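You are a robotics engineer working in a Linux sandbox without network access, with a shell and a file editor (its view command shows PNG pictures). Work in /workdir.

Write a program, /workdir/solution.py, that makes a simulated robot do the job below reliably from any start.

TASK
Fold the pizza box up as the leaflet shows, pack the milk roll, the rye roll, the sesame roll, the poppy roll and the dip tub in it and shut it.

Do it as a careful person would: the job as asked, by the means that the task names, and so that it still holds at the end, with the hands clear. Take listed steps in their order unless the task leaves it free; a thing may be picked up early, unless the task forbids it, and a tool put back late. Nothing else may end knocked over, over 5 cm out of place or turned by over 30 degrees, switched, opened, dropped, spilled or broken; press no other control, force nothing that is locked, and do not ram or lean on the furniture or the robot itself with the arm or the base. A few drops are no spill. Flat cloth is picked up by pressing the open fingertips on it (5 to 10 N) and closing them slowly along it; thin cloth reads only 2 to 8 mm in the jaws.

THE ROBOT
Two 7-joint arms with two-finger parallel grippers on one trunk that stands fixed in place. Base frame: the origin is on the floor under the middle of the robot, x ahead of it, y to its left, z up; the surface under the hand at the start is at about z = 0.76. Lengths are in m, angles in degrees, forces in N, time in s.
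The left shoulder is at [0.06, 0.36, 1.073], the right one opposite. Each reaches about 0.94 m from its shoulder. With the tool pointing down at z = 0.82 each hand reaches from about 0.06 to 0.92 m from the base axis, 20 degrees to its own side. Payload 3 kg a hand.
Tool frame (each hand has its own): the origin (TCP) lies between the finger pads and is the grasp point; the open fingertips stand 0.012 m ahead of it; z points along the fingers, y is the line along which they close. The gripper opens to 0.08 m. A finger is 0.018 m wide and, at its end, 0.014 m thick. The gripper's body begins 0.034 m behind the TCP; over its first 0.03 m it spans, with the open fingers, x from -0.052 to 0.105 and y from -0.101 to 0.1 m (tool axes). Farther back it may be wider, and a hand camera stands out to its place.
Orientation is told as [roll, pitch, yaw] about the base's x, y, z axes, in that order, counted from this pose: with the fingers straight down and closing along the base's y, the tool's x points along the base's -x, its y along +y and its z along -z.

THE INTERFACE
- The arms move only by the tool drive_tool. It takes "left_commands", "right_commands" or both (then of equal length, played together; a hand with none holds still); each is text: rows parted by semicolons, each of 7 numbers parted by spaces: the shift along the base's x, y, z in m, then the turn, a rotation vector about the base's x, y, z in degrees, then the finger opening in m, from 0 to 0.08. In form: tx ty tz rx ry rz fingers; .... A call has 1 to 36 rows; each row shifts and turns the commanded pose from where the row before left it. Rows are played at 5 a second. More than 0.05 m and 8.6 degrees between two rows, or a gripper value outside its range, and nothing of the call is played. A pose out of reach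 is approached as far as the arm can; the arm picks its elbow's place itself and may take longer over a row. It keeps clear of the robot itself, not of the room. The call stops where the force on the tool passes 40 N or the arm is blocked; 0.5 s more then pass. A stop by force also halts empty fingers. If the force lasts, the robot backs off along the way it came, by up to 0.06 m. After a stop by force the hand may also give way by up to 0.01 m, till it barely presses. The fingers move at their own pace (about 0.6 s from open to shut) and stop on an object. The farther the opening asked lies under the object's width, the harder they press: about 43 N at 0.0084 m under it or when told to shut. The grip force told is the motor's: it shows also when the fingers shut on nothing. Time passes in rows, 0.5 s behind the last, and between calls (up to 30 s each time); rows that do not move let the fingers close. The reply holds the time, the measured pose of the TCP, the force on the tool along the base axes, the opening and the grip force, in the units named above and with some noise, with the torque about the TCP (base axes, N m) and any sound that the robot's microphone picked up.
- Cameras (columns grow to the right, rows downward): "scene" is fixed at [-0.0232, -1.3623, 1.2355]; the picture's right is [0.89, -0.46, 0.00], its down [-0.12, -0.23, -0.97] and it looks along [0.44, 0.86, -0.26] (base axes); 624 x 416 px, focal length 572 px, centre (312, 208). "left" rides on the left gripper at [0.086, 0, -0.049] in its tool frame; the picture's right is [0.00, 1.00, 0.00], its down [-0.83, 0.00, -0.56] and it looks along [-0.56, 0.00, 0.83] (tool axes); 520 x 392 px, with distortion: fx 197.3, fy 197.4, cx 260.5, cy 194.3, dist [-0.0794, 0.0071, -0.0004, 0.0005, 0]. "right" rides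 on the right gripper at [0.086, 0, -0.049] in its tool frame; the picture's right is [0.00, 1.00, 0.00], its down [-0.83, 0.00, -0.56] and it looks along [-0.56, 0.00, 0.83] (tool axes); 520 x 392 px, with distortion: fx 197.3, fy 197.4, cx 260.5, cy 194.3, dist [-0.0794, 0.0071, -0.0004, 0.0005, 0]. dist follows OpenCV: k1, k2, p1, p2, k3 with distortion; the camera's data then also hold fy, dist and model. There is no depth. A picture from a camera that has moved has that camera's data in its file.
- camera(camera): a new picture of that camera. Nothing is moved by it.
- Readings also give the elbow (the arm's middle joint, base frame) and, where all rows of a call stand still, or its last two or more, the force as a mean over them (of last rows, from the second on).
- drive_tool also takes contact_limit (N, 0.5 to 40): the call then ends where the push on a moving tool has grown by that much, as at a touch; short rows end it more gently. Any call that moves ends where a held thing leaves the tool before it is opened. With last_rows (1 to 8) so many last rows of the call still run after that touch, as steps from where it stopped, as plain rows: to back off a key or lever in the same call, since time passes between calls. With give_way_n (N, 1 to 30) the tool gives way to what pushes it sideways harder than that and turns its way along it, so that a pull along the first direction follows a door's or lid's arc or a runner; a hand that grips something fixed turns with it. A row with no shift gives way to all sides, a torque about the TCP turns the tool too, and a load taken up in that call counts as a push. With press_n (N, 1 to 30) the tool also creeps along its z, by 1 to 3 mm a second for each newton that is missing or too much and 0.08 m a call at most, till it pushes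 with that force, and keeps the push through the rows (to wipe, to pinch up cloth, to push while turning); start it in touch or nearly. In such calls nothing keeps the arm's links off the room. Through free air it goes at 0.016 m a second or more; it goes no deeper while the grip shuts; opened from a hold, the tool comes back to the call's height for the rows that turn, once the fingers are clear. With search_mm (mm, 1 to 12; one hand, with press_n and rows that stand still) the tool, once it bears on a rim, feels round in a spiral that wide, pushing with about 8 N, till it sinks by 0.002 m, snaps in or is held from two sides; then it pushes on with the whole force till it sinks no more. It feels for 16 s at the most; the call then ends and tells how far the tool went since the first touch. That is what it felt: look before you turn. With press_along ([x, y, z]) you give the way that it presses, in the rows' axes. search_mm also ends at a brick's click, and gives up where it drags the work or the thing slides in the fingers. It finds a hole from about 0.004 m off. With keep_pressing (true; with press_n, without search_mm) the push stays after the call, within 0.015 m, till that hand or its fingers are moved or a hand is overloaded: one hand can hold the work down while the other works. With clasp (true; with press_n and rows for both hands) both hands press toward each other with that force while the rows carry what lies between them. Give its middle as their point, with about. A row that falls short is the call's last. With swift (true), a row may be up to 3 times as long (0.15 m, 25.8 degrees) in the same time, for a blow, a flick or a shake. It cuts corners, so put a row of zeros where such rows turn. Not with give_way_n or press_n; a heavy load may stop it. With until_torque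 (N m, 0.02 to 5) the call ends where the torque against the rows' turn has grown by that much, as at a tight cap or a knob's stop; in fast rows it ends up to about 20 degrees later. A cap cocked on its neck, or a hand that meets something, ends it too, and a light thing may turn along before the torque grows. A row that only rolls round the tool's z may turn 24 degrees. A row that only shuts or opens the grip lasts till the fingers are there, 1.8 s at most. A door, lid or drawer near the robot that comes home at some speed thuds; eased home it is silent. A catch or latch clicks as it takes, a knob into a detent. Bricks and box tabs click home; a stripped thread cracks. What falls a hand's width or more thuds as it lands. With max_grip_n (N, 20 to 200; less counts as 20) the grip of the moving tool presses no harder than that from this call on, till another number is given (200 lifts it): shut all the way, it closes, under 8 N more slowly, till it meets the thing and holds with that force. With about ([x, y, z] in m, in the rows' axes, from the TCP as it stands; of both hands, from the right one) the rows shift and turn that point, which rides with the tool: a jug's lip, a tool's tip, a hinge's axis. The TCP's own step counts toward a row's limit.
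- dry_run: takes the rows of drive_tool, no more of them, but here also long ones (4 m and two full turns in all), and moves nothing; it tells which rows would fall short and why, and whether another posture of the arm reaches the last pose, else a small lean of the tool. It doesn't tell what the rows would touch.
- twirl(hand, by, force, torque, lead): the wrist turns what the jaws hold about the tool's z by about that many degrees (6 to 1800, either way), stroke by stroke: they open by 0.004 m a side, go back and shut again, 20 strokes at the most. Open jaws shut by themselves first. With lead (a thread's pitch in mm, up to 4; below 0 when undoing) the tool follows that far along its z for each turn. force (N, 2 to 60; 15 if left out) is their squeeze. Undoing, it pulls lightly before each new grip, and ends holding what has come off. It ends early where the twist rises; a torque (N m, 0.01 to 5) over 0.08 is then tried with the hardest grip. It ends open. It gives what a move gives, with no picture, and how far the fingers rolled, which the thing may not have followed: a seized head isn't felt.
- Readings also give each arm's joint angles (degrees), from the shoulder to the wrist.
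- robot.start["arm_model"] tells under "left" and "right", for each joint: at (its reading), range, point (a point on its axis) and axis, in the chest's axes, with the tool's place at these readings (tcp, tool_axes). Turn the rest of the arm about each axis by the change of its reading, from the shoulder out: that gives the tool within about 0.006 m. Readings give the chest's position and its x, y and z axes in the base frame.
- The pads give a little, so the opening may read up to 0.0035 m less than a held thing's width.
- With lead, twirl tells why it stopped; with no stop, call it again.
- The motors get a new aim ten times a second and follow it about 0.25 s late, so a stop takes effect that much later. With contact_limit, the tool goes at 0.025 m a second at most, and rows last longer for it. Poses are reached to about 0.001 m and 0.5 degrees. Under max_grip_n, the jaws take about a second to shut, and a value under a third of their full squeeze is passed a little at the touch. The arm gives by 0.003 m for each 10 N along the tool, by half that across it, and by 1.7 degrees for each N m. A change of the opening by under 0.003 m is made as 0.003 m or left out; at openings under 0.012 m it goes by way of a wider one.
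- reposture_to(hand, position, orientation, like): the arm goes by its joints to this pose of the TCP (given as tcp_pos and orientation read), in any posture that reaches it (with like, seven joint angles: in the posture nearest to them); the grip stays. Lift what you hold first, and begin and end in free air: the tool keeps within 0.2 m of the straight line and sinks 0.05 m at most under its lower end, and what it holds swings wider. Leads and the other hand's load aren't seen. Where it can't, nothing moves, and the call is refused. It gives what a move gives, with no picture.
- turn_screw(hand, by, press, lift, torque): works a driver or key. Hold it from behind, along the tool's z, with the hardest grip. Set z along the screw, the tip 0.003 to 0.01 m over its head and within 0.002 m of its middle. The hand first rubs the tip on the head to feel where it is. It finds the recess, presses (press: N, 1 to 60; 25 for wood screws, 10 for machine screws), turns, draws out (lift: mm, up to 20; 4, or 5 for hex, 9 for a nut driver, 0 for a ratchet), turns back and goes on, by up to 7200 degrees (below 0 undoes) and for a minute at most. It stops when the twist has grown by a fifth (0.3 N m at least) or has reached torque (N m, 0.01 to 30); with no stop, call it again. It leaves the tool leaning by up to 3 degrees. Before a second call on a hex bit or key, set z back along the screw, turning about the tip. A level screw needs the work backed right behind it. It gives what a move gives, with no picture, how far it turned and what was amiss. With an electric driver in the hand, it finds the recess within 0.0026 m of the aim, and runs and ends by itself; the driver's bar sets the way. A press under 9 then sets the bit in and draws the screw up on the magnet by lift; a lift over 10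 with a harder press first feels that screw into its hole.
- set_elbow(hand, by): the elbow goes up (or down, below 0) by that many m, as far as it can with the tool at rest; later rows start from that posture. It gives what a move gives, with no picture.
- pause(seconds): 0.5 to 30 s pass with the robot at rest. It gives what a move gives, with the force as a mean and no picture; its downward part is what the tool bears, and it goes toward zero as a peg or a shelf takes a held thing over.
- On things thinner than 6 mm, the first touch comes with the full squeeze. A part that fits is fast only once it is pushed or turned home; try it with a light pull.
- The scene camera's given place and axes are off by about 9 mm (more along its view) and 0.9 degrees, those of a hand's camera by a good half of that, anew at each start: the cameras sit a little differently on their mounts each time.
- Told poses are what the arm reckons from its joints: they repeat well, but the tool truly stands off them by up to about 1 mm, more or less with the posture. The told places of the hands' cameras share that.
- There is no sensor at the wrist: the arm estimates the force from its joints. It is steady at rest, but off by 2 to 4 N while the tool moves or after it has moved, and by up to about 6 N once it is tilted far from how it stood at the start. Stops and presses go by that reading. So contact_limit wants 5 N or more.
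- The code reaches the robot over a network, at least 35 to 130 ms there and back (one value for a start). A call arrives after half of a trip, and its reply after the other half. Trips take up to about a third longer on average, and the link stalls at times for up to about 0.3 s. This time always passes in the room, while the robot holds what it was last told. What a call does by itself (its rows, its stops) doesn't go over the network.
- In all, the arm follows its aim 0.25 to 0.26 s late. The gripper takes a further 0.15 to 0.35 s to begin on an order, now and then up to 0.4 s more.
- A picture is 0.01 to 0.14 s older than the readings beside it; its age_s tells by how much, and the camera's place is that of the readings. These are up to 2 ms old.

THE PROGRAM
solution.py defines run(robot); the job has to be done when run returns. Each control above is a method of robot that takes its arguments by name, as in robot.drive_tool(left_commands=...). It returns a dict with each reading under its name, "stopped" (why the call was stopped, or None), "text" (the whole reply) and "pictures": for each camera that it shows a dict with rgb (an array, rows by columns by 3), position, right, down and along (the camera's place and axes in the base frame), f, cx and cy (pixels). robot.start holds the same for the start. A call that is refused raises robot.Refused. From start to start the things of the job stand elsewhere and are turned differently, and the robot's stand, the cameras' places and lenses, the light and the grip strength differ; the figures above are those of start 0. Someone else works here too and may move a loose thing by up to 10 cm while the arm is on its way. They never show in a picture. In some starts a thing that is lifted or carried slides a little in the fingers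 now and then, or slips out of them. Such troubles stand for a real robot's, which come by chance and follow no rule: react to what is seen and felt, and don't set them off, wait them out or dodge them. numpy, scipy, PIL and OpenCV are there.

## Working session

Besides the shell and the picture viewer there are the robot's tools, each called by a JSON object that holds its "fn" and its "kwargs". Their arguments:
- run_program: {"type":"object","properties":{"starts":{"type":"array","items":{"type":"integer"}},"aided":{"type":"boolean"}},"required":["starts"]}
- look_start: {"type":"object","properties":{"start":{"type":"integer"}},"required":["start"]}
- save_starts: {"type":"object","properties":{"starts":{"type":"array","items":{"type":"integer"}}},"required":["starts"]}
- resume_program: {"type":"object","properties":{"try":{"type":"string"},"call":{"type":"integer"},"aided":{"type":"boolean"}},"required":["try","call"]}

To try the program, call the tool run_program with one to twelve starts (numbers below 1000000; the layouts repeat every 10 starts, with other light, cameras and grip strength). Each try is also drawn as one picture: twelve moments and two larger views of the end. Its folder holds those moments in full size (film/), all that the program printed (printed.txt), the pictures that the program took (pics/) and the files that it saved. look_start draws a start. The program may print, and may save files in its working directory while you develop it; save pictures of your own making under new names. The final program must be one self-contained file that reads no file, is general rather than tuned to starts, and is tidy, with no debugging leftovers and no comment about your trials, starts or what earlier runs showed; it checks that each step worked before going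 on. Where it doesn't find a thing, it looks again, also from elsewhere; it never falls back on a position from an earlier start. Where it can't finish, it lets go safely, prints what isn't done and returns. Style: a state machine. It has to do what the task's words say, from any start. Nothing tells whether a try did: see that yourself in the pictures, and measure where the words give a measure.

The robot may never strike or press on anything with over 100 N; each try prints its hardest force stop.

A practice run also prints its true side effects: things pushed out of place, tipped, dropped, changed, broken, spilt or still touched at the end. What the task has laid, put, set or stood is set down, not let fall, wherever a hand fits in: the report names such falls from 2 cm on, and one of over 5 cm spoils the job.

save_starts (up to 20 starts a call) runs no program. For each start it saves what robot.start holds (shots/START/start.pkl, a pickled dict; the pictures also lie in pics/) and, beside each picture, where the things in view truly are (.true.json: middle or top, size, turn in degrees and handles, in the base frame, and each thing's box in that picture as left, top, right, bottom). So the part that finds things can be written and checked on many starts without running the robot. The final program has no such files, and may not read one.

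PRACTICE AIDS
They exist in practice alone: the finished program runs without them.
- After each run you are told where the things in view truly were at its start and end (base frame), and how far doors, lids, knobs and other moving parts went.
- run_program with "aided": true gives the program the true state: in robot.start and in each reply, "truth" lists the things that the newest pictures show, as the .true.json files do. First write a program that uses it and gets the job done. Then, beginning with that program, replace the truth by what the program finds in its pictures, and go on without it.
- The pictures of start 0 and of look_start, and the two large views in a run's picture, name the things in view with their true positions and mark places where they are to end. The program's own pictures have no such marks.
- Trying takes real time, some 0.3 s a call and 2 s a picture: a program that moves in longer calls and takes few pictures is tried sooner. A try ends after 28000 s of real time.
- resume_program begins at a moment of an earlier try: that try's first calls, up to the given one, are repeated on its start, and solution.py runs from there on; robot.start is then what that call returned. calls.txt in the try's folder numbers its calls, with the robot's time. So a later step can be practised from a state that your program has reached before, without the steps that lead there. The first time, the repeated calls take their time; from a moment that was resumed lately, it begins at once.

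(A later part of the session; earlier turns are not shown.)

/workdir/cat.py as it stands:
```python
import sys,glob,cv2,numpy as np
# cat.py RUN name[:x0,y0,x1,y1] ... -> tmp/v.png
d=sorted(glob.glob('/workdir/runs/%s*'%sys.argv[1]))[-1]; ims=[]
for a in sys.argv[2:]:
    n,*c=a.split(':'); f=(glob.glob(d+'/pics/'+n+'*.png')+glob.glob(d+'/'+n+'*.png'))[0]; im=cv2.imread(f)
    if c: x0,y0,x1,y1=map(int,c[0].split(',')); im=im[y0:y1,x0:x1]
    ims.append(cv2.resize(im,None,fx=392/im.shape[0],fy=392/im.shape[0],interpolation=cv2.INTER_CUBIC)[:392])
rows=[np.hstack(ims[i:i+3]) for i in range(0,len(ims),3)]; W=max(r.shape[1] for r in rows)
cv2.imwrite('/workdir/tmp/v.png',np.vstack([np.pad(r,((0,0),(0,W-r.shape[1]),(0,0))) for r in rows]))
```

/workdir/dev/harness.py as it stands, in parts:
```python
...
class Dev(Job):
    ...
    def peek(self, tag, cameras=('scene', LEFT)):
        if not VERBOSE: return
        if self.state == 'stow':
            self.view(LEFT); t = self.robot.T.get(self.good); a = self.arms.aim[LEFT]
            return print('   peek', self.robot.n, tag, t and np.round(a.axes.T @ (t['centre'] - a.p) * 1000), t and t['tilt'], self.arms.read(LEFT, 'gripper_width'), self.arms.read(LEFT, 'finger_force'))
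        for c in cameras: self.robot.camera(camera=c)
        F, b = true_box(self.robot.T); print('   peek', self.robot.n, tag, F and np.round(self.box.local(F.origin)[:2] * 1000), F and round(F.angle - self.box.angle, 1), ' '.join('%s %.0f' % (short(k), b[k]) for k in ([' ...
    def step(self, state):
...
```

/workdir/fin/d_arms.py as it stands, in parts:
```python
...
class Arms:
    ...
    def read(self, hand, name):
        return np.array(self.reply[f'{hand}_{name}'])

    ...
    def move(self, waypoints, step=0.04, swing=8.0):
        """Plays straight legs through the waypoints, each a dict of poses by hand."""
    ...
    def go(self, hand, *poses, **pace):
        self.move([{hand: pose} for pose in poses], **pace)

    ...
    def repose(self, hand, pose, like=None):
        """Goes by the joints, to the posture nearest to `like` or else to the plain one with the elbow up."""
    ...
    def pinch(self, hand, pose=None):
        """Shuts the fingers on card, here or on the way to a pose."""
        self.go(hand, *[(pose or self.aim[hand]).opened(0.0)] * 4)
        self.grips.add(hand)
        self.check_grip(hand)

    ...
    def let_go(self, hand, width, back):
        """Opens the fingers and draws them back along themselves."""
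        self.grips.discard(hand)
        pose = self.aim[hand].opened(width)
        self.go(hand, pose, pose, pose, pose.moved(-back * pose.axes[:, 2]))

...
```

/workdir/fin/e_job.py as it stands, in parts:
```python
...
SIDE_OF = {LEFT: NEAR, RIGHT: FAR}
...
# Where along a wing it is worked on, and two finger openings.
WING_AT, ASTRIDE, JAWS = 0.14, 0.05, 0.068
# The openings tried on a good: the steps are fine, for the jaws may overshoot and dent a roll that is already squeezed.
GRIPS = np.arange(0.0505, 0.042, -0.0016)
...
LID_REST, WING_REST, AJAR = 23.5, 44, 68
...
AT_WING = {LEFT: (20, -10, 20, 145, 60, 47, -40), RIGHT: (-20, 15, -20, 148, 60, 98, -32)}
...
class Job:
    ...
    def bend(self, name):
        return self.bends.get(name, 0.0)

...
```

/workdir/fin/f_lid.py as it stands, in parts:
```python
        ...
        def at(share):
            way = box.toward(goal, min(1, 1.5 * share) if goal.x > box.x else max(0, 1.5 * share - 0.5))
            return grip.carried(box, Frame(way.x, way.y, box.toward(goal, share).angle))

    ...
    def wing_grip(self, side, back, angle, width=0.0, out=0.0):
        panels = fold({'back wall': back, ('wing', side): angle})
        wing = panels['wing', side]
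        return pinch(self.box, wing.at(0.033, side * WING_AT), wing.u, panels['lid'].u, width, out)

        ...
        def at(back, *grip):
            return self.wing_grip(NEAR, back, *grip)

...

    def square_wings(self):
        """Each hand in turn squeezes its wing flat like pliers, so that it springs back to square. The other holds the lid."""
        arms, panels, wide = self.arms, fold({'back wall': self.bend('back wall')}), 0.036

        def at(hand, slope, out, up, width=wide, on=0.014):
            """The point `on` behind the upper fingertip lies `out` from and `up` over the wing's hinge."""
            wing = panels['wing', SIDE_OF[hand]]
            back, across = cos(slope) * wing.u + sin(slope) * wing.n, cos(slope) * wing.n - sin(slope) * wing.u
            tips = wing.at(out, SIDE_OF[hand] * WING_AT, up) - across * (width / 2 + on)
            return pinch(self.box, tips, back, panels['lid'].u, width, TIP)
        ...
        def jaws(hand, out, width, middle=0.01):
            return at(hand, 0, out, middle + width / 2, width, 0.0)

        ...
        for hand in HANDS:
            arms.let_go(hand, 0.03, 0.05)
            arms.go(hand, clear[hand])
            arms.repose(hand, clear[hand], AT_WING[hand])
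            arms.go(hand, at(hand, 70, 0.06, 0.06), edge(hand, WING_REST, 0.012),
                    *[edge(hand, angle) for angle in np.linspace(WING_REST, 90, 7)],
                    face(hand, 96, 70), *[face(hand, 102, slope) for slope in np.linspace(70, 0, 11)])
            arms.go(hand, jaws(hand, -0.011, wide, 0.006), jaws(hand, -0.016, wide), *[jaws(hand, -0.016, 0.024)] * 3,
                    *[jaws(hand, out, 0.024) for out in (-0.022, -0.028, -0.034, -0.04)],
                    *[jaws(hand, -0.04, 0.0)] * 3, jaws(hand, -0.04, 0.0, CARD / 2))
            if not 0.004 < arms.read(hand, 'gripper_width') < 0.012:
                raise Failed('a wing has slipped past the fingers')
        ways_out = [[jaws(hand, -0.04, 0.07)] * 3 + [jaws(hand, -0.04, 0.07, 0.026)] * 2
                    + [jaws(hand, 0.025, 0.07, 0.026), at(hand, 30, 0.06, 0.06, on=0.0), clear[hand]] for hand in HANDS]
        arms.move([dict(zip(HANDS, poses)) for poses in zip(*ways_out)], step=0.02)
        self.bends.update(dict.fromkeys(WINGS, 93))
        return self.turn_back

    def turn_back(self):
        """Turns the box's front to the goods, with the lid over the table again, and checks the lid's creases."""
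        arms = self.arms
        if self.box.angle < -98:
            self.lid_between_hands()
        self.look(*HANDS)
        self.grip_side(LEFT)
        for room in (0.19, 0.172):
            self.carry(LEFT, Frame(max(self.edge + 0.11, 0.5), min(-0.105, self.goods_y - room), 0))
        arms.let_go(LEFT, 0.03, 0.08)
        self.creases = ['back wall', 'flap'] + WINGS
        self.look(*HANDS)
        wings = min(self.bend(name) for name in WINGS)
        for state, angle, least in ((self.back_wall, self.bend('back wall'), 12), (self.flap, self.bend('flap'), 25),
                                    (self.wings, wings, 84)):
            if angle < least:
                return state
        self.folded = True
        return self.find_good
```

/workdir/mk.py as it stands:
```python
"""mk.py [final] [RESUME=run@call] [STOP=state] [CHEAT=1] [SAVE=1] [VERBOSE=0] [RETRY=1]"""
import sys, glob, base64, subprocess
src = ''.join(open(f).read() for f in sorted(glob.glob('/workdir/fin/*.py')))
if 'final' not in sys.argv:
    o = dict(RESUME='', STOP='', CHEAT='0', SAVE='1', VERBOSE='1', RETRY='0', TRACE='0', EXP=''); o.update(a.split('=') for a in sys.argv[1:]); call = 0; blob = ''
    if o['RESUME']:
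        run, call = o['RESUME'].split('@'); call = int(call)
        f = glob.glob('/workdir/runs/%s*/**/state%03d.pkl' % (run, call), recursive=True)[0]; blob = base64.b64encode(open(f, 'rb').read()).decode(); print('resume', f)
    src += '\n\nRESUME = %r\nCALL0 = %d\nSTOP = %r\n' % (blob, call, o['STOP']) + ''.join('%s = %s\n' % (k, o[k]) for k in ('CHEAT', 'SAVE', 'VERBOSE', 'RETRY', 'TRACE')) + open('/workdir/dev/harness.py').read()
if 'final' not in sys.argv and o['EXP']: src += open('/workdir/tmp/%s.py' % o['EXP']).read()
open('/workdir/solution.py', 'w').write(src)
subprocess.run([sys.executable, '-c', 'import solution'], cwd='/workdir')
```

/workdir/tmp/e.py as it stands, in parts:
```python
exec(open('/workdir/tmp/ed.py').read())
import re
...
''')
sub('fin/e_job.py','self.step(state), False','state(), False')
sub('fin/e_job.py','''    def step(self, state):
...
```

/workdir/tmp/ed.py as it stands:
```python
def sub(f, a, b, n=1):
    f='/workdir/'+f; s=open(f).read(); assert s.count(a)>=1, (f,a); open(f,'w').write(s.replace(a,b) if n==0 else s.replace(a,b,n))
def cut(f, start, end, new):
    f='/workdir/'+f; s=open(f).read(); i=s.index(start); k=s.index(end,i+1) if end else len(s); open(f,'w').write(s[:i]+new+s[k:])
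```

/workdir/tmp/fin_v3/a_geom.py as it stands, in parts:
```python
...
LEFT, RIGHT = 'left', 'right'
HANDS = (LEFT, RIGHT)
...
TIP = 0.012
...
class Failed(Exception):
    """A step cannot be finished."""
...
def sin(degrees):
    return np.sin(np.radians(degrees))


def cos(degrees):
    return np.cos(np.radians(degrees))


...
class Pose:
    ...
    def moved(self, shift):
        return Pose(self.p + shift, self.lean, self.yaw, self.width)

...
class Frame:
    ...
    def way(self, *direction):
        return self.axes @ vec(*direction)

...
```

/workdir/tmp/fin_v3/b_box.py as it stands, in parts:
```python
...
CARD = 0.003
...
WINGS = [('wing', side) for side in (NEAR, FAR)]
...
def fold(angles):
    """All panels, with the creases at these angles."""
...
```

```bash
cd /workdir; cat runs/118_start3094/log.txt | cut -c1-150; grep -n -A70 "find_good" runs/115_start3053/log.txt | grep -v feel | cut -c1-170 | head -90
```

```text
   peek 229 begin [-1. -0.] -0.2 bw 24 flap 50 wn 8 [-2.  1. -1.] [-2.  1.  0.]
   peek 233 9 w 0.0297 0.0026 [ 18. -68.] 14.7 bw 24 wn 8 [0. 1. 1.] [-2. -1.  2.]
   peek 244 16 w 0.0026 0.0026 [3. 2.] -0.9 bw 23 lid 1 flap 50 wn 100 wf 1 [-1.  6.  1.] [-1. -1.  3.]
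   peek 248 9 w 0.0026 0.0026 [0. 0.] -0.8 bw 23 lid 0 flap 50 wn 43 wf 1 [-1.  2. -0.] [-2. -1.  5.]
   peek 252 16 w 0.0026 0.0026 [2. 1.] -0.8 bw 22 lid 2 flap 50 wn 42 wf 102 [-1. -3. -2.] [-2.  4.  3.]
   peek 256 9 w 0.0026 0.0026 [1. 1.] -0.8 bw 22 lid 2 flap 50 wn 42 wf 46 [-1. -1.  0.] [-1.  1.  3.]
   peek 263 21 w 0.0356 0.0026 [1. 0.] -0.2 bw 23 lid -0 flap 50 wn 100 wf 46 [-0.  6.  1.] [-1. -5.  3.]
   peek 267 13 w 0.0079 0.0026 [1. 1.] -0.3 bw 23 lid 0 flap 50 wn 172 wf 45 [-0.  4. -1.] [-2. -2.  3.]
   peek 274 21 w 0.0079 0.0356 [1. 1.] -0.3 bw 24 lid -1 flap 50 wn 172 wf 97 [-2.  6.  2.] [-2. -4.  3.]
   peek 278 13 w 0.0083 0.0076 [-1.  1.] 0.0 lid 0 flap 50 wn 172 wf 172 [-2.  5.  1.] [-2. -1.  4.]
   peek 282 end [-1.  2.] 0.3 bw 23 lid -2 flap 50 wn 104 wf 101 [-1. -0. -2.] [-1.  1.  1.]
39:@258 find_good
40-@259 grasp
41-   moved milk roll [-106.   67.] 0.008 hand z 0.12
42-   see 261 milk roll [102. -63.] yaw -17 floor 0.008/0.008 
43-   moved milk roll [-102.   63.] 0.008 hand z 0.05
44-   see 264 milk roll [101. -62.] yaw -13 floor 0.008/0.008 
45-   - 266 grasp stopped in row 3 (left hand): the held thing left the tool; the commanded pose is now the 
47-@272 stow
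48-@278 grasp
49-   moved milk roll [ 11. 292.] 0.008 hand z 0.125
50-   see 280 milk roll [ -11. -292.] yaw -13 floor 0.003/0.008 
51:@280 find_good
52-@281 grasp
53-   see 283 rye roll [1. 1.] yaw 3 floor 0.008/0.008 
54-   see 286 rye roll [1. 1.] yaw -1 floor 0.008/0.008 
57-@300 stow
58-@306 grasp
59-   see 308 rye roll [-1. -0.] yaw 3 floor 0.003/0.003 lies [-0. -2.] tilt 0
60:@308 find_good
61-@309 grasp
62-   see 311 sesame roll [-1.  1.] yaw 1 floor 0.008/0.008 
63-   see 314 sesame roll [-1.  1.] yaw -3 floor 0.008/0.008 
66-   - 330 grasp stopped in row 4 (left hand): the held thing left the tool; the commanded pose is now the 
68-@336 stow
69-@342 grasp
70-   see 344 sesame roll [-1.  0.] yaw -3 floor 0.003/0.003 lies [1. 0.] tilt 0
71:@344 find_good
72-@345 grasp
73-   moved poppy roll [-307. -471.] 0.003 hand z 0.12
74-   see 347 poppy roll None lies [-25. -83.] tilt 0
75:@347 find_good
76-   see 350 poppy roll [-0.  0.] yaw -2 floor 0.003/0.003 lies [-25. -83.] tilt 0
77-@350 grasp
78-   see 352 poppy roll [-0.  0.] yaw -2 floor 0.003/0.003 lies [-25. -83.] tilt 0
79-   see 355 poppy roll None lies [-25. -83.] tilt 0
80-   see 357 poppy roll [-2.  0.] yaw 39 floor 0.003/0.003 lies [-25. -83.] tilt 0
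81-   - 359 grasp stopped in row 3 (left hand): the held thing left the tool; the commanded pose is now the 
83-@365 stow
84-@371 grasp
85-   see 373 poppy roll [-1.  0.] yaw 1 floor 0.003/0.003 lies [ 0. -2.] tilt 0
86:@373 find_good
87-@374 grasp
88-   see 376 dip tub [0. 0.] yaw 16 floor 0.000/0.000 
89-   see 379 dip tub [0. 0.] yaw -3 floor 0.000/0.000 
91-@386 stow
92-@392 grasp
93-   see 394 dip tub [-1. -0.] yaw 9 floor 0.003/0.003 lies [1. 1.] tilt 0
94:@394 find_good
95-@394 raise_lid
96-   look 399 (0.513 -0.116 0.0) err 0.2 0.4 0.5 279/329 | bw 22/? lid -1/-3
97-@405 tuck_flap
98-@414 press_lid
99-   look 423 (0.520 -0.115 0.0) err -0.3 0.5 0.7 319/360 | bw 87/? lid 90/93
```

```bash
cd /workdir; cat > tmp/e1.py <<'E'
exec(open('/workdir/tmp/ed.py').read())
cut('fin/f_lid.py', '''                    *[jaws(hand, out, 0.024) for out in (-0.022''', '        self.bends.update(dict.fromkeys(WINGS, 93))', '''                    *[jaws(hand, out, 0.024) for out in (-0.022, -0.028, -0.034, -0.04)])
        arms.move([{hand: jaws(hand, -0.04, 0.0) for hand in HANDS}] * 4)
        squeezed = [arms.read(hand, 'gripper_width') for hand in HANDS]
        ways_out = [[jaws(hand, -0.04, 0.07)] * 3 + [jaws(hand, -0.04, 0.07, 0.026)] * 2
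                    + [jaws(hand, 0.025, 0.07, 0.026), at(hand, 30, 0.06, 0.06, on=0.0), clear[hand]] for hand in HANDS]
        arms.move([dict(zip(HANDS, poses)) for poses in zip(*ways_out)], step=0.02)
        if not all(0.004 < width < 0.012 for width in squeezed):
            raise Failed('a wing has slipped past the fingers')
''')
sub('fin/f_lid.py', '"""Each hand in turn squeezes its wing flat like pliers, so that it springs back to square. The other holds the lid."""',
 '"""Squeezes both wings flat like pliers, so that they spring back to square. One hand holds while the other closes in."""')
E
python tmp/e1.py; python mk.py RESUME=115_start3094@226 EXP=x30 SAVE=0
```

```text
resume /workdir/runs/115_start3094/state226.pkl
```

{"fn": "resume_program", "kwargs": {"try": "115_start3094", "call": 226, "aided": true}}

```text
start 3094: the program ran to its end; ended at 546 s after 58 calls; force stops 0; side effects: none; picture: runs/119_start3094/film.png
truly, at the start (base frame, m): pizza box middle [0.563, -0.32, 0.761], turned -164.0 degrees; milk roll middle [0.487, 0.072, 0.782], turned -90.0 degrees; pizza box inside top [0.564, -0.322, 0.763], turned -164.0 degrees; rye roll middle [0.487, -0.012, 0.781], turned -65.0 degrees; sesame roll middle [0.573, 0.072, 0.781], turned -40.0 degrees; poppy roll middle [0.573, -0.012, 0.781], turned -15.0 degrees; dip tub middle [0.666, -0.011, 0.773], turned -77.0 degrees; bread board middle [0.53, 0.03, 0.764], turned -90.0 degrees; pizza box right side middle [0.449, -0.352, 0.761], turned to 0.0 degrees (shut 90.0, open 0.0); pizza box right back ear middle [0.483, -0.47, 0.761], turned to 0.0 degrees (shut 90.0, open 0.0); pizza box back wall middle [0.596, -0.439, 0.761], turned to -0.0 degrees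 (shut 90.0, open 0.0); pizza box right front ear middle [0.417, -0.234, 0.761], turned to -0.0 degrees (shut 90.0, open 0.0); pizza box inner wall middle [0.514, -0.144, 0.761], turned to 0.0 degrees (shut 90.0, open 0.0); pizza box front wall middle [0.53, -0.201, 0.761], turned to -0.0 degrees (shut 90.0, open 0.0); pizza box wall top middle [0.522, -0.172, 0.761], turned to -0.0 degrees (shut 90.0, open 0.0); pizza box left side middle [0.677, -0.288, 0.761], turned to 0.0 degrees (shut 90.0, open 0.0)
truly, at the end (base frame, m): pizza box middle [0.604, -0.193, 0.761], turned 90.0 degrees; milk roll middle [0.487, 0.072, 0.782], turned -90.0 degrees; rye roll middle [0.487, -0.012, 0.781], turned -65.0 degrees; sesame roll middle [0.573, 0.072, 0.781], turned -40.0 degrees; poppy roll middle [0.573, -0.012, 0.781], turned -15.0 degrees; dip tub middle [0.666, -0.011, 0.773], turned -77.0 degrees; pizza box right lid wing middle [0.377, -0.111, 0.835], turned to 102.0 degrees (shut 90.0, open 0.0); pizza box left lid wing middle [0.377, -0.277, 0.835], turned to 100.5 degrees (shut 90.0, open 0.0); pizza box lid flap middle [0.28, -0.194, 0.867], turned to 49.4 degrees (shut 90.0, open 0.0); pizza box lid middle [0.373, -0.194, 0.814], turned to -2.3 degrees (shut 90.0, open 0.0); pizza box right back ear middle [0.508, -0.131, 0.788], turned to 84.6 degrees (shut 90.0, open 0.0); bread board middle [0.53, 0.03, 0.764], turned -90.0 degrees; pizza box left back ear middle [0.51, -0.255, 0.788], turned to 86.7 degrees (shut 90.0, open 0.0); pizza box back wall middle [0.483, -0.193, 0.772], turned to 22.9 degrees (shut 90.0, open 0.0); pizza box right side middle [0.604, -0.101, 0.788], turned to 89.6 degrees (shut 90.0, open 0.0); pizza box left side middle [0.605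, -0.284, 0.788], turned to 89.8 degrees (shut 90.0, open 0.0)
truly, parts that move: pizza box right side turns from 90 (shut) to 0 (open) degrees: 0 at the start, 0 to 89.6 on the way, 89.6 at the end; pizza box right back ear turns from 90 (shut) to 0 (open) degrees: 0 at the start, 0 to 85.2 on the way, 84.6 at the end; pizza box back wall turns from 90 (shut) to 0 (open) degrees: -0 at the start, -0 to 24.5 on the way, 22.9 at the end; pizza box right front ear turns from 90 (shut) to 0 (open) degrees: -0 at the start, -0 to 89.6 on the way, 89.6 at the end; pizza box inner wall turns from 90 (shut) to 0 (open) degrees: 0 at the start, 0 to 91.1 on the way, 91.1 at the end; pizza box front wall turns from 90 (shut) to 0 (open) degrees: -0 at the start, -0 to 89.5 on the way, 89.5 at the end; pizza box wall top turns from 90 (shut) to 0 (open) degrees: -0 at the start, -0 to 88.2 on the way, 88.2 at the end; pizza box left side turns from 90 (shut) to 0 (open) degrees: 0 at the start, 0 to 89.9 on the way, 89.8 at the end
   peek 229 begin [-1. -0.] -0.2 bw 24 flap 50 wn 8 [-2.  1. -1.] [-2.  1.  0.]
   peek 233 9 w 0.0297 0.0026 [ 18. -68.] 14.7 bw 24 wn 8 [0. 1. 1.] [-2. -1.  2.]
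   peek 244 16 w 0.0026 0.0026 [3. 1.] -1.0 bw 24 lid -0 flap 50 wn 101 wf 1 [-1.  6.  1.] [-2. -2.  3.]
   peek 248 9 w 0.0026 0.0026 [ 1. -0.] -0.8 bw 24 lid -1 flap 50 wn 44 wf 0 [-1.  4.  0.] [-2. -3.  5.]
   peek 252 16 w 0.0026 0.0026 [2. 1.] -0.8 bw 22 lid 2 flap 50 wn 42 wf 102 [-1. -2. -2.] [-1.  4.  3.]
   peek 256 9 w 0.0026 0.0026 [1. 1.] -0.8 bw 22 lid 1 flap 50 wn 43 wf 45 [-2.  0. -0.] [-1.  1.  4.]
   peek 263 21 w 0.0356 0.0026 [2. 0.] -0.2 bw 23 lid 0 flap 50 wn 99 wf 45 [-2.  6.  0.] [-1. -5.  4.]
   peek 267 9 w 0.0241 0.0026 [2. 0.] -0.3 bw 23 lid 0 flap 50 wn 151 wf 45 [-0.  5. -0.] [-1. -3.  2.]
   peek 274 21 w 0.0244 0.0356 [-6.  1.] -0.1 bw 24 lid -1 flap 50 wn 151 wf 85 [-2.  4. -0.] [-1. -0.  4.]
   - 275 exp stopped in row 2 (left hand): the held thing left the tool; the commanded pose is now the 
   peek 279 9 w 0.0244 0.0241 [-12.   3.] 0.2 bw 23 lid -1 flap 50 wn 151 wf 142 [-2.  6.  0.] [-1. -2.  4.]
   peek 284 end [-9.  4.] 0.2 bw 23 lid -2 flap 49 wn 102 wf 100 [-0.  1. -1.] [-2.  1.  2.]
```

```bash
cd /workdir; grep -h " wn " runs/*/log.txt | grep look | sed 's/.*wn/wn/' | awk '{split($2,a,"/"); split($4,b,"/"); print a[2], b[2]}' | sort | uniq -c | sort -k2n | head -50; cat runs/117_start3094/calls.txt | tail -16; tail -14 runs/119_start3094/calls.txt
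```

```text
      1 69 92
      1 89 90
      1 90 91
      1 91 55
      1 92 93
      1 92 94
      2 92 97
      5 92 91
     21 92 92
      1 93 95
      2 93 94
      5 93 93
      8 93 92
      1 94 92
      1 94 95
      2 94 94
      1 95 93
      1 95 94
      3 95 56
      6 96 ?
      1 100 100
      4 100 101
      2 101 101
      3 101 100
239 504.7 s drive_tool
240 504.8 s camera
241 504.8 s camera
242 504.9 s camera
243 506.5 s drive_tool
244 508.6 s reposture_to
245 509.7 s reposture_to
246 516.9 s drive_tool
247 516.9 s camera
248 517.0 s camera
249 517.0 s camera
250 521.1 s drive_tool
251 521.1 s camera
252 521.2 s camera
253 521.2 s camera
254 526.8 s drive_tool
271 530.4 s drive_tool
272 530.5 s camera
273 530.5 s camera
274 530.6 s camera
275 531.9 s drive_tool
276 533.9 s drive_tool
277 533.9 s camera
278 534.0 s camera
279 534.0 s camera
280 540.2 s drive_tool
281 545.8 s drive_tool
282 545.8 s camera
283 545.9 s camera
284 545.9 s camera
```

```bash
cd /workdir; cat > tmp/e1.py <<'E'
exec(open('/workdir/tmp/ed.py').read())
cut('fin/f_lid.py', '''                    *[jaws(hand, out, 0.024) for out in (-0.022''', '        self.bends.update(dict.fromkeys(WINGS, 93))', '''                    *[jaws(hand, out, 0.024) for out in (-0.022, -0.028, -0.034, -0.04)],
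                    *[jaws(hand, -0.04, PLIERS)] * 3, jaws(hand, -0.04, PLIERS, 0.003))
            if not 0.004 < arms.read(hand, 'gripper_width') < 0.016:
                raise Failed('a wing has slipped past the fingers')
        ways_out = [[jaws(hand, -0.04, 0.07)] * 3 + [jaws(hand, -0.04, 0.07, 0.026)] * 2
                    + [jaws(hand, 0.025, 0.07, 0.026), at(hand, 30, 0.06, 0.06, on=0.0), clear[hand]] for hand in HANDS]
        arms.move([dict(zip(HANDS, poses)) for poses in zip(*ways_out)], step=0.02)
''')
sub('fin/e_job.py', 'WING_AT, ASTRIDE, JAWS = 0.14, 0.05, 0.068', 'WING_AT, ASTRIDE, JAWS = 0.14, 0.05, 0.068\nPLIERS = 0.008')
sub('dev/harness.py', "np.round(self.arms.read(LEFT, 'contact_force')), np.round(self.arms.read(RIGHT, 'contact_force')))", "np.round(self.arms.read(LEFT, 'contact_force')), np.round(self.arms.read(RIGHT, 'contact_force')), [float(self.arms.read(h, 'finger_force')) for h in HANDS])")
E
python tmp/e1.py; python mk.py RESUME=115_start3094@226 EXP=x30 SAVE=0; for f in $(grep -l " wn [0-9]*/10[01]" runs/*/log.txt); do echo $f; done
```

```text
resume /workdir/runs/115_start3094/state226.pkl
runs/075_start19/log.txt
runs/082_start23/log.txt
runs/082_start26/log.txt
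runs/089_start1030/log.txt
runs/089_start1032/log.txt
runs/089_start1033/log.txt
runs/089_start1036/log.txt
runs/115_start3015/log.txt
runs/115_start3053/log.txt
runs/115_start3054/log.txt
```

{"fn": "resume_program", "kwargs": {"try": "115_start3094", "call": 226, "aided": true}}

```text
start 3094: the program ran to its end; ended at 542 s after 56 calls; force stops 0; side effects: none; picture: runs/120_start3094/film.png
truly, at the start (base frame, m): pizza box middle [0.563, -0.32, 0.761], turned -164.0 degrees; milk roll middle [0.487, 0.072, 0.782], turned -90.0 degrees; pizza box inside top [0.564, -0.322, 0.763], turned -164.0 degrees; rye roll middle [0.487, -0.012, 0.781], turned -65.0 degrees; sesame roll middle [0.573, 0.072, 0.781], turned -40.0 degrees; poppy roll middle [0.573, -0.012, 0.781], turned -15.0 degrees; dip tub middle [0.666, -0.011, 0.773], turned -77.0 degrees; bread board middle [0.53, 0.03, 0.764], turned -90.0 degrees; pizza box right side middle [0.449, -0.352, 0.761], turned to 0.0 degrees (shut 90.0, open 0.0); pizza box right back ear middle [0.483, -0.47, 0.761], turned to 0.0 degrees (shut 90.0, open 0.0); pizza box back wall middle [0.596, -0.439, 0.761], turned to -0.0 degrees (shut 90.0, open 0.0); pizza box right front ear middle [0.417, -0.234, 0.761], turned to -0.0 degrees (shut 90.0, open 0.0); pizza box inner wall middle [0.514, -0.144, 0.761], turned to 0.0 degrees (shut 90.0, open 0.0); pizza box front wall middle [0.53, -0.201, 0.761], turned to -0.0 degrees (shut 90.0, open 0.0); pizza box wall top middle [0.522, -0.172, 0.761], turned to -0.0 degrees (shut 90.0, open 0.0); pizza box left side middle [0.677, -0.288, 0.761], turned to 0.0 degrees (shut 90.0, open 0.0)
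truly, at the end (base frame, m): pizza box middle [0.602, -0.193, 0.761], turned 91.0 degrees; milk roll middle [0.487, 0.072, 0.782], turned -90.0 degrees; rye roll middle [0.487, -0.012, 0.781], turned -65.0 degrees; sesame roll middle [0.573, 0.072, 0.781], turned -40.0 degrees; poppy roll middle [0.573, -0.012, 0.781], turned -15.0 degrees; dip tub middle [0.666, -0.011, 0.773], turned -77.0 degrees; pizza box right lid wing middle [0.374, -0.114, 0.836], turned to 103.6 degrees (shut 90.0, open 0.0); pizza box left lid wing middle [0.376, -0.282, 0.836], turned to 91.2 degrees (shut 90.0, open 0.0); pizza box lid flap middle [0.279, -0.197, 0.87], turned to 49.5 degrees (shut 90.0, open 0.0); pizza box lid middle [0.371, -0.196, 0.816], turned to -2.0 degrees (shut 90.0, open 0.0); pizza box right back ear middle [0.505, -0.132, 0.788], turned to 84.7 degrees (shut 90.0, open 0.0); bread board middle [0.53, 0.03, 0.764], turned -90.0 degrees; pizza box left back ear middle [0.508, -0.257, 0.788], turned to 86.8 degrees (shut 90.0, open 0.0); pizza box back wall middle [0.481, -0.195, 0.772], turned to 23.2 degrees (shut 90.0, open 0.0); pizza box right side middle [0.601, -0.102, 0.788], turned to 89.6 degrees (shut 90.0, open 0.0); pizza box left side middle [0.603, -0.285, 0.788], turned to 89.8 degrees (shut 90.0, open 0.0)
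truly, parts that move: pizza box right side turns from 90 (shut) to 0 (open) degrees: 0 at the start, 0 to 89.6 on the way, 89.6 at the end; pizza box right back ear turns from 90 (shut) to 0 (open) degrees: 0 at the start, 0 to 85.2 on the way, 84.7 at the end; pizza box back wall turns from 90 (shut) to 0 (open) degrees: -0 at the start, -0 to 24.7 on the way, 23.2 at the end; pizza box right front ear turns from 90 (shut) to 0 (open) degrees: -0 at the start, -0 to 89.6 on the way, 89.6 at the end; pizza box inner wall turns from 90 (shut) to 0 (open) degrees: 0 at the start, 0 to 91.1 on the way, 91.1 at the end; pizza box front wall turns from 90 (shut) to 0 (open) degrees: -0 at the start, -0 to 89.5 on the way, 89.5 at the end; pizza box wall top turns from 90 (shut) to 0 (open) degrees: -0 at the start, -0 to 88.2 on the way, 88.2 at the end; pizza box left side turns from 90 (shut) to 0 (open) degrees: 0 at the start, 0 to 89.8 on the way, 89.8 at the end
   peek 229 begin [-1. -0.] -0.2 bw 24 flap 50 wn 8 [-2.  1. -1.] [-2.  1.  0.] [0.1, 41.5]
   peek 233 9 w 0.0297 0.0026 [ 18. -68.] 14.8 bw 24 wn 8 [-0.  1.  1.] [-2. -0.  1.] [0.0, 40.9]
   peek 244 16 w 0.0026 0.0026 [2. 1.] -0.7 bw 24 lid -0 flap 50 wn 101 wf 1 [-2.  6.  1.] [-1. -1.  3.] [41.1, 40.9]
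   peek 248 9 w 0.0026 0.0026 [ 0. -0.] -0.7 bw 24 lid -1 flap 50 wn 44 wf 0 [0. 2. 1.] [-3.  0.  4.] [41.0, 40.9]
   peek 252 16 w 0.0026 0.0026 [1. 1.] -0.8 bw 22 lid 2 flap 50 wn 42 wf 102 [-1. -3. -1.] [-1.  4.  4.] [41.2, 41.1]
   peek 256 9 w 0.0026 0.0026 [1. 1.] -0.8 bw 22 lid 2 flap 50 wn 43 wf 46 [-1.  1.  0.] [-1. -1.  4.] [40.9, 40.8]
   peek 263 21 w 0.0356 0.0026 [2. 0.] -0.2 bw 23 lid 0 flap 50 wn 99 wf 45 [-1.  6.  0.] [-1. -5.  2.] [0.3, 40.9]
   peek 267 13 w 0.0083 0.0026 [2. 1.] -0.8 bw 23 lid 0 flap 50 wn 172 wf 46 [-2.  4.  0.] [-1. -2.  3.] [3.0, 41.2]
   peek 274 21 w 0.0086 0.0356 [-3.  1.] 0.0 bw 25 lid -2 flap 50 wn 172 wf 94 [-1.  6.  0.] [-2. -3.  4.] [3.8, 0.2]
   peek 278 13 w 0.0089 0.0086 [-9.  1.] 0.0 bw 24 lid -1 flap 50 wn 172 wf 169 [-2.  4.  2.] [-2. -2.  5.] [5.8, 3.2]
   peek 282 end [-8.  2.] 0.7 bw 23 lid -2 flap 50 wn 104 wf 91 [ 0.  0. -1.] [-2.  1.  2.] [0.0, 0.0]
```

```bash
cd /workdir; cat > tmp/e1.py <<'E'
exec(open('/workdir/tmp/ed.py').read())
cut('fin/f_lid.py', '    def square_wings(self):', '    def turn_back(self):', '''    def squeeze_wing(self, hand):
        """Presses a wing flat onto the lid like pliers, so that it springs back to about square."""
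        arms, panels, wide = self.arms, fold({'back wall': self.bend('back wall')}), 0.036
        wing = panels['wing', SIDE_OF[hand]]

        def at(slope, out, up, width=wide, on=0.014):
            """The point `on` behind the upper fingertip lies `out` from and `up` over the wing's hinge."""
            back, across = cos(slope) * wing.u + sin(slope) * wing.n, cos(slope) * wing.n - sin(slope) * wing.u
            tips = wing.at(out, SIDE_OF[hand] * WING_AT, up) - across * (width / 2 + on)
            return pinch(self.box, tips, back, panels['lid'].u, width, TIP)

        def edge(angle, gap=0.0):
            return at(70, 0.045 * cos(angle) + CARD / 2 + gap, 0.045 * sin(angle) - np.interp(angle, (50, 90), (0.016, 0.012)))

        def face(angle, slope):
            return at(slope, 0.034 * cos(angle) + CARD / 2, 0.034 * sin(angle))

        def jaws(out, width, middle=0.01):
            return at(0, out, middle + width / 2, width, 0.0)

        clear = at(70, 0.08, 0.12, on=0.0)
        arms.go(hand, clear)
        arms.repose(hand, clear, AT_WING[hand])
        arms.go(hand, at(70, 0.06, 0.06), edge(WING_REST, 0.012), *[edge(angle) for angle in np.linspace(WING_REST, 90, 7)],
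                face(96, 70), *[face(102, slope) for slope in np.linspace(70, 0, 11)])
        arms.go(hand, jaws(-0.011, wide, 0.006), jaws(-0.016, wide), *[jaws(-0.016, 0.024)] * 3,
                *[jaws(out, 0.024) for out in (-0.022, -0.028, -0.034, -0.04)], *[jaws(-0.04, 0.0)] * 4)
        squeezed = arms.read(hand, 'gripper_width')
        arms.go(hand, *[jaws(-0.04, 0.07)] * 3, *[jaws(-0.04, 0.07, 0.026)] * 2, jaws(0.025, 0.07, 0.026),
                at(30, 0.06, 0.07, 0.07, 0.0), step=0.02)
        if not 0.004 < squeezed < 0.012:
            raise Failed('a wing has slipped past the fingers')

    def square_wings(self):
        """Each hand in turn squeezes its wing, while the other holds the lid, and then sets it upright."""
        arms = self.arms

        def upright(hand, *grip):
            return self.wing_grip(SIDE_OF[hand], self.bend('back wall'), 85, *grip)

        arms.let_go(LEFT, 0.03, 0.05)
        for hand, other in (HANDS, HANDS[::-1]):
            self.squeeze_wing(hand)
            arms.let_go(other, 0.03, 0.05)
            arms.go(other, arms.aim[other].moved(self.box.way(0.06 * SIDE_OF[other], 0, 0.02)))
            arms.go(hand, upright(hand, 0.07, 0.045), upright(hand, 0.07), step=0.02)
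            arms.pinch(hand)
        arms.let_go(RIGHT, 0.03, 0.05)
        self.bends.update(dict.fromkeys(WINGS, 91))
        return self.turn_back

''')
sub('fin/e_job.py', '\nPLIERS = 0.008', '')
E
python tmp/e1.py; python dev/dry.py 0123456789 2>&1 | grep -v "inner_wall\|lock_tabs\|flap  " | tail -40; python mk.py RESUME=115_start3094@226 EXP=x30 SAVE=0
```

```text
== layout 0
time 774.8000000000234
== layout 1
time 787.0000000000259
== layout 2
time 790.2000000000265
== layout 3
time 787.4000000000261
== layout 4
time 787.8000000000262
== layout 5
time 776.8000000000238
== layout 6
time 789.8000000000266
== layout 7
time 786.0000000000257
== layout 8
time 776.6000000000237
== layout 9
time 786.8000000000259
resume /workdir/runs/115_start3094/state226.pkl
```

{"fn": "resume_program", "kwargs": {"try": "115_start3094", "call": 226, "aided": true}}

```text
start 3094: the program ran to its end; ended at 571 s after 65 calls; force stops 0; side effects: none; picture: runs/121_start3094/film.png
truly, at the start (base frame, m): pizza box middle [0.563, -0.32, 0.761], turned -164.0 degrees; milk roll middle [0.487, 0.072, 0.782], turned -90.0 degrees; pizza box inside top [0.564, -0.322, 0.763], turned -164.0 degrees; rye roll middle [0.487, -0.012, 0.781], turned -65.0 degrees; sesame roll middle [0.573, 0.072, 0.781], turned -40.0 degrees; poppy roll middle [0.573, -0.012, 0.781], turned -15.0 degrees; dip tub middle [0.666, -0.011, 0.773], turned -77.0 degrees; bread board middle [0.53, 0.03, 0.764], turned -90.0 degrees; pizza box right side middle [0.449, -0.352, 0.761], turned to 0.0 degrees (shut 90.0, open 0.0); pizza box right back ear middle [0.483, -0.47, 0.761], turned to 0.0 degrees (shut 90.0, open 0.0); pizza box back wall middle [0.596, -0.439,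 0.761], turned to -0.0 degrees (shut 90.0, open 0.0); pizza box right front ear middle [0.417, -0.234, 0.761], turned to -0.0 degrees (shut 90.0, open 0.0); pizza box inner wall middle [0.514, -0.144, 0.761], turned to 0.0 degrees (shut 90.0, open 0.0); pizza box front wall middle [0.53, -0.201, 0.761], turned to -0.0 degrees (shut 90.0, open 0.0); pizza box wall top middle [0.522, -0.172, 0.761], turned to -0.0 degrees (shut 90.0, open 0.0); pizza box left side middle [0.677, -0.288, 0.761], turned to 0.0 degrees (shut 90.0, open 0.0)
truly, at the end (base frame, m): pizza box middle [0.602, -0.204, 0.761], turned 90.0 degrees; milk roll middle [0.487, 0.072, 0.782], turned -90.0 degrees; pizza box inside top [0.601, -0.204, 0.763], turned 90.0 degrees; rye roll middle [0.487, -0.012, 0.781], turned -65.0 degrees; sesame roll middle [0.573, 0.072, 0.781], turned -40.0 degrees; poppy roll middle [0.573, -0.012, 0.781], turned -15.0 degrees; dip tub middle [0.666, -0.011, 0.773], turned -77.0 degrees; pizza box left lid wing middle [0.374, -0.291, 0.834], turned to 85.2 degrees (shut 90.0, open 0.0); pizza box right lid wing middle [0.375, -0.113, 0.834], turned to 85.2 degrees (shut 90.0, open 0.0); pizza box lid flap middle [0.277, -0.201, 0.865], turned to 49.5 degrees (shut 90.0, open 0.0); pizza box lid middle [0.371, -0.202, 0.813], turned to -2.3 degrees (shut 90.0, open 0.0); pizza box left back ear middle [0.507, -0.265, 0.788], turned to 86.6 degrees (shut 90.0, open 0.0); pizza box back wall middle [0.481, -0.203, 0.772], turned to 22.3 degrees (shut 90.0, open 0.0); pizza box right back ear middle [0.507, -0.14, 0.788], turned to 84.5 degrees (shut 90.0, open 0.0); bread board middle [0.53, 0.03, 0.764], turned -90.0 degrees; pizza box left side middle [0.602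, -0.295, 0.788], turned to 89.8 degrees (shut 90.0, open 0.0)
truly, parts that move: pizza box right side turns from 90 (shut) to 0 (open) degrees: 0 at the start, 0 to 89.6 on the way, 89.5 at the end; pizza box right back ear turns from 90 (shut) to 0 (open) degrees: 0 at the start, 0 to 85.2 on the way, 84.5 at the end; pizza box back wall turns from 90 (shut) to 0 (open) degrees: -0 at the start, -0 to 24.5 on the way, 22.3 at the end; pizza box right front ear turns from 90 (shut) to 0 (open) degrees: -0 at the start, -0 to 89.6 on the way, 89.6 at the end; pizza box inner wall turns from 90 (shut) to 0 (open) degrees: 0 at the start, 0 to 91.1 on the way, 91.1 at the end; pizza box front wall turns from 90 (shut) to 0 (open) degrees: -0 at the start, -0 to 89.5 on the way, 89.5 at the end; pizza box wall top turns from 90 (shut) to 0 (open) degrees: -0 at the start, -0 to 88.2 on the way, 88.2 at the end; pizza box left side turns from 90 (shut) to 0 (open) degrees: 0 at the start, 0 to 89.9 on the way, 89.8 at the end
   peek 229 begin [-1. -0.] -0.2 bw 24 flap 50 wn 8 [-2.  1. -1.] [-2.  1.  0.] [0.1, 41.5]
   peek 233 9 w 0.0297 0.0026 [ 18. -67.] 14.1 bw 24 wn 8 [-0.  2.  0.] [-2. -0.  1.] [0.0, 40.9]
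   peek 244 16 w 0.0026 0.0026 [5. 2.] -1.3 bw 23 lid 0 flap 50 wn 101 wf 2 [-0.  8.  0.] [-1. -3.  3.] [41.4, 40.6]
   peek 248 9 w 0.0026 0.0026 [2. 1.] -1.2 bw 24 lid -0 flap 50 wn 44 wf 1 [-2.  3.  0.] [-2. -2.  5.] [41.1, 40.5]
   peek 252 16 w 0.0026 0.0026 [4. 2.] -1.2 bw 22 lid 1 flap 50 wn 41 wf 103 [-1. -5. -0.] [-0.  6.  4.] [40.7, 40.8]
   peek 256 9 w 0.0026 0.0026 [2. 2.] -1.1 bw 22 lid 2 flap 50 wn 42 wf 46 [-2.  0.  1.] [-1.  1.  4.] [40.7, 41.8]
   peek 263 21 w 0.0356 0.0026 [1. 0.] -0.2 bw 23 lid 0 flap 50 wn 101 wf 45 [-2.  6.  0.] [-1. -4.  2.] [0.0, 41.1]
   peek 267 13 w 0.0073 0.0026 [3. 2.] -1.8 bw 23 lid 0 flap 50 wn 172 wf 48 [ 0.  3. -1.] [-1. -1.  4.] [22.4, 40.9]
   peek 278 21 w 0.0023 0.0356 [-3.  2.] 0.2 bw 23 lid -2 flap 50 wn 87 wf 93 [-1.  5. -0.] [-2. -3.  4.] [40.9, 0.0]
   peek 282 13 w 0.0023 0.0076 [-6.  5.] 2.3 bw 22 lid -1 flap 50 wn 92 wf 172 [ 0.  3. -2.] [-2.  0.  3.] [40.7, 8.6]
   peek 291 end [2. 2.] -0.2 bw 22 lid -2 flap 50 wn 85 wf 85 [-0.  2. -2.] [-1.  1.  0.] [0.1, 0.1]
```

```bash
cd /workdir; cat tmp/vt.py; python cat.py 115_start3053 019_left; ls runs/115_start3053/goods* | head -30
```

```text
import glob, pickle, json, time, sys
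exec(''.join(open(f).read() for f in sorted(glob.glob('/workdir/fin/[a-c]*.py'))))
EDGE={'0':.4,'1':.4,'2':.35,'3':.4,'4':.4,'5':.5,'6':.35,'7':.4,'8':.4,'9':.5}
def start_views(i):
    s=pickle.load(open(f'/workdir/shots/{i}/start.pkl','rb')); sp=robot_spheres(s)
    T={}
    for c in ('scene','left','right'): T.update({t['name']:t for t in json.load(open(f'/workdir/shots/{i}/pics/000_{c}.true.json'))['things']})
    return [View(h,s['pictures'][h],sp,np.zeros(6),0) for h in HANDS],T
def draw(v,F,ang,k=2,reach=3):
    im=cv2.resize(v.picture['rgb'][...,::-1],None,fx=k,fy=k,interpolation=cv2.INTER_CUBIC).copy()
    n,l,px,nr,ok=find_edges(v,F,ang,reach); ex=v.project(F.world(edge_points(fold(ang))[n]+l))
    for p,e,o in zip(px,ex,ok):
        cv2.circle(im,tuple(np.round((e+.5)*k-.5).astype(int)),1,(255,0,0) if o else (0,0,255),-1)
        if o and np.linalg.norm(p-e)>1: cv2.line(im,tuple(np.round((e+.5)*k-.5).astype(int)),tuple(np.round((p+.5)*k-.5).astype(int)),(0,255,0),1)
    return im
def load_look(f):
    d=pickle.load(open(f,'rb')); mounts={}
    d['V']=[View(h,p,s,mounts.setdefault(h,m),EDGE[f.split('/')[-2][-1]]) for h,p,s,m in d['views']]
    fr=lambda q: q and Frame(q['x'],q['y'],q['angle'])
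    d['F0'],d['A0'],d['F']=fr(d['before'][0]),d['before'][1],fr(d['true']); return d
runs/115_start3053/goods016.pkl
runs/115_start3053/goods261.pkl
runs/115_start3053/goods264.pkl
runs/115_start3053/goods275.pkl
runs/115_start3053/goods280.pkl
runs/115_start3053/goods283.pkl
runs/115_start3053/goods286.pkl
runs/115_start3053/goods303.pkl
runs/115_start3053/goods308.pkl
runs/115_start3053/goods311.pkl
runs/115_start3053/goods314.pkl
runs/115_start3053/goods339.pkl
runs/115_start3053/goods344.pkl
runs/115_start3053/goods347.pkl
runs/115_start3053/goods350.pkl
runs/115_start3053/goods352.pkl
runs/115_start3053/goods355.pkl
runs/115_start3053/goods357.pkl
runs/115_start3053/goods368.pkl
runs/115_start3053/goods373.pkl
runs/115_start3053/goods376.pkl
runs/115_start3053/goods379.pkl
runs/115_start3053/goods389.pkl
runs/115_start3053/goods394.pkl
runs/115_start3053/goods414.pklTraceback (most recent call last):
  File "/workdir/cat.py", line 5, in <module>
    n,*c=a.split(':'); f=(glob.glob(d+'/pics/'+n+'*.png')+glob.glob(d+'/'+n+'*.png'))[0]; im=cv2.imread(f)
                         ~~~~~~~~~~~~~~~~~~~~~~~~~~~~~~~~~~~~~~~~~~~~~~~~~~~~~~~~~~~~^^^
IndexError: list index out of range
```

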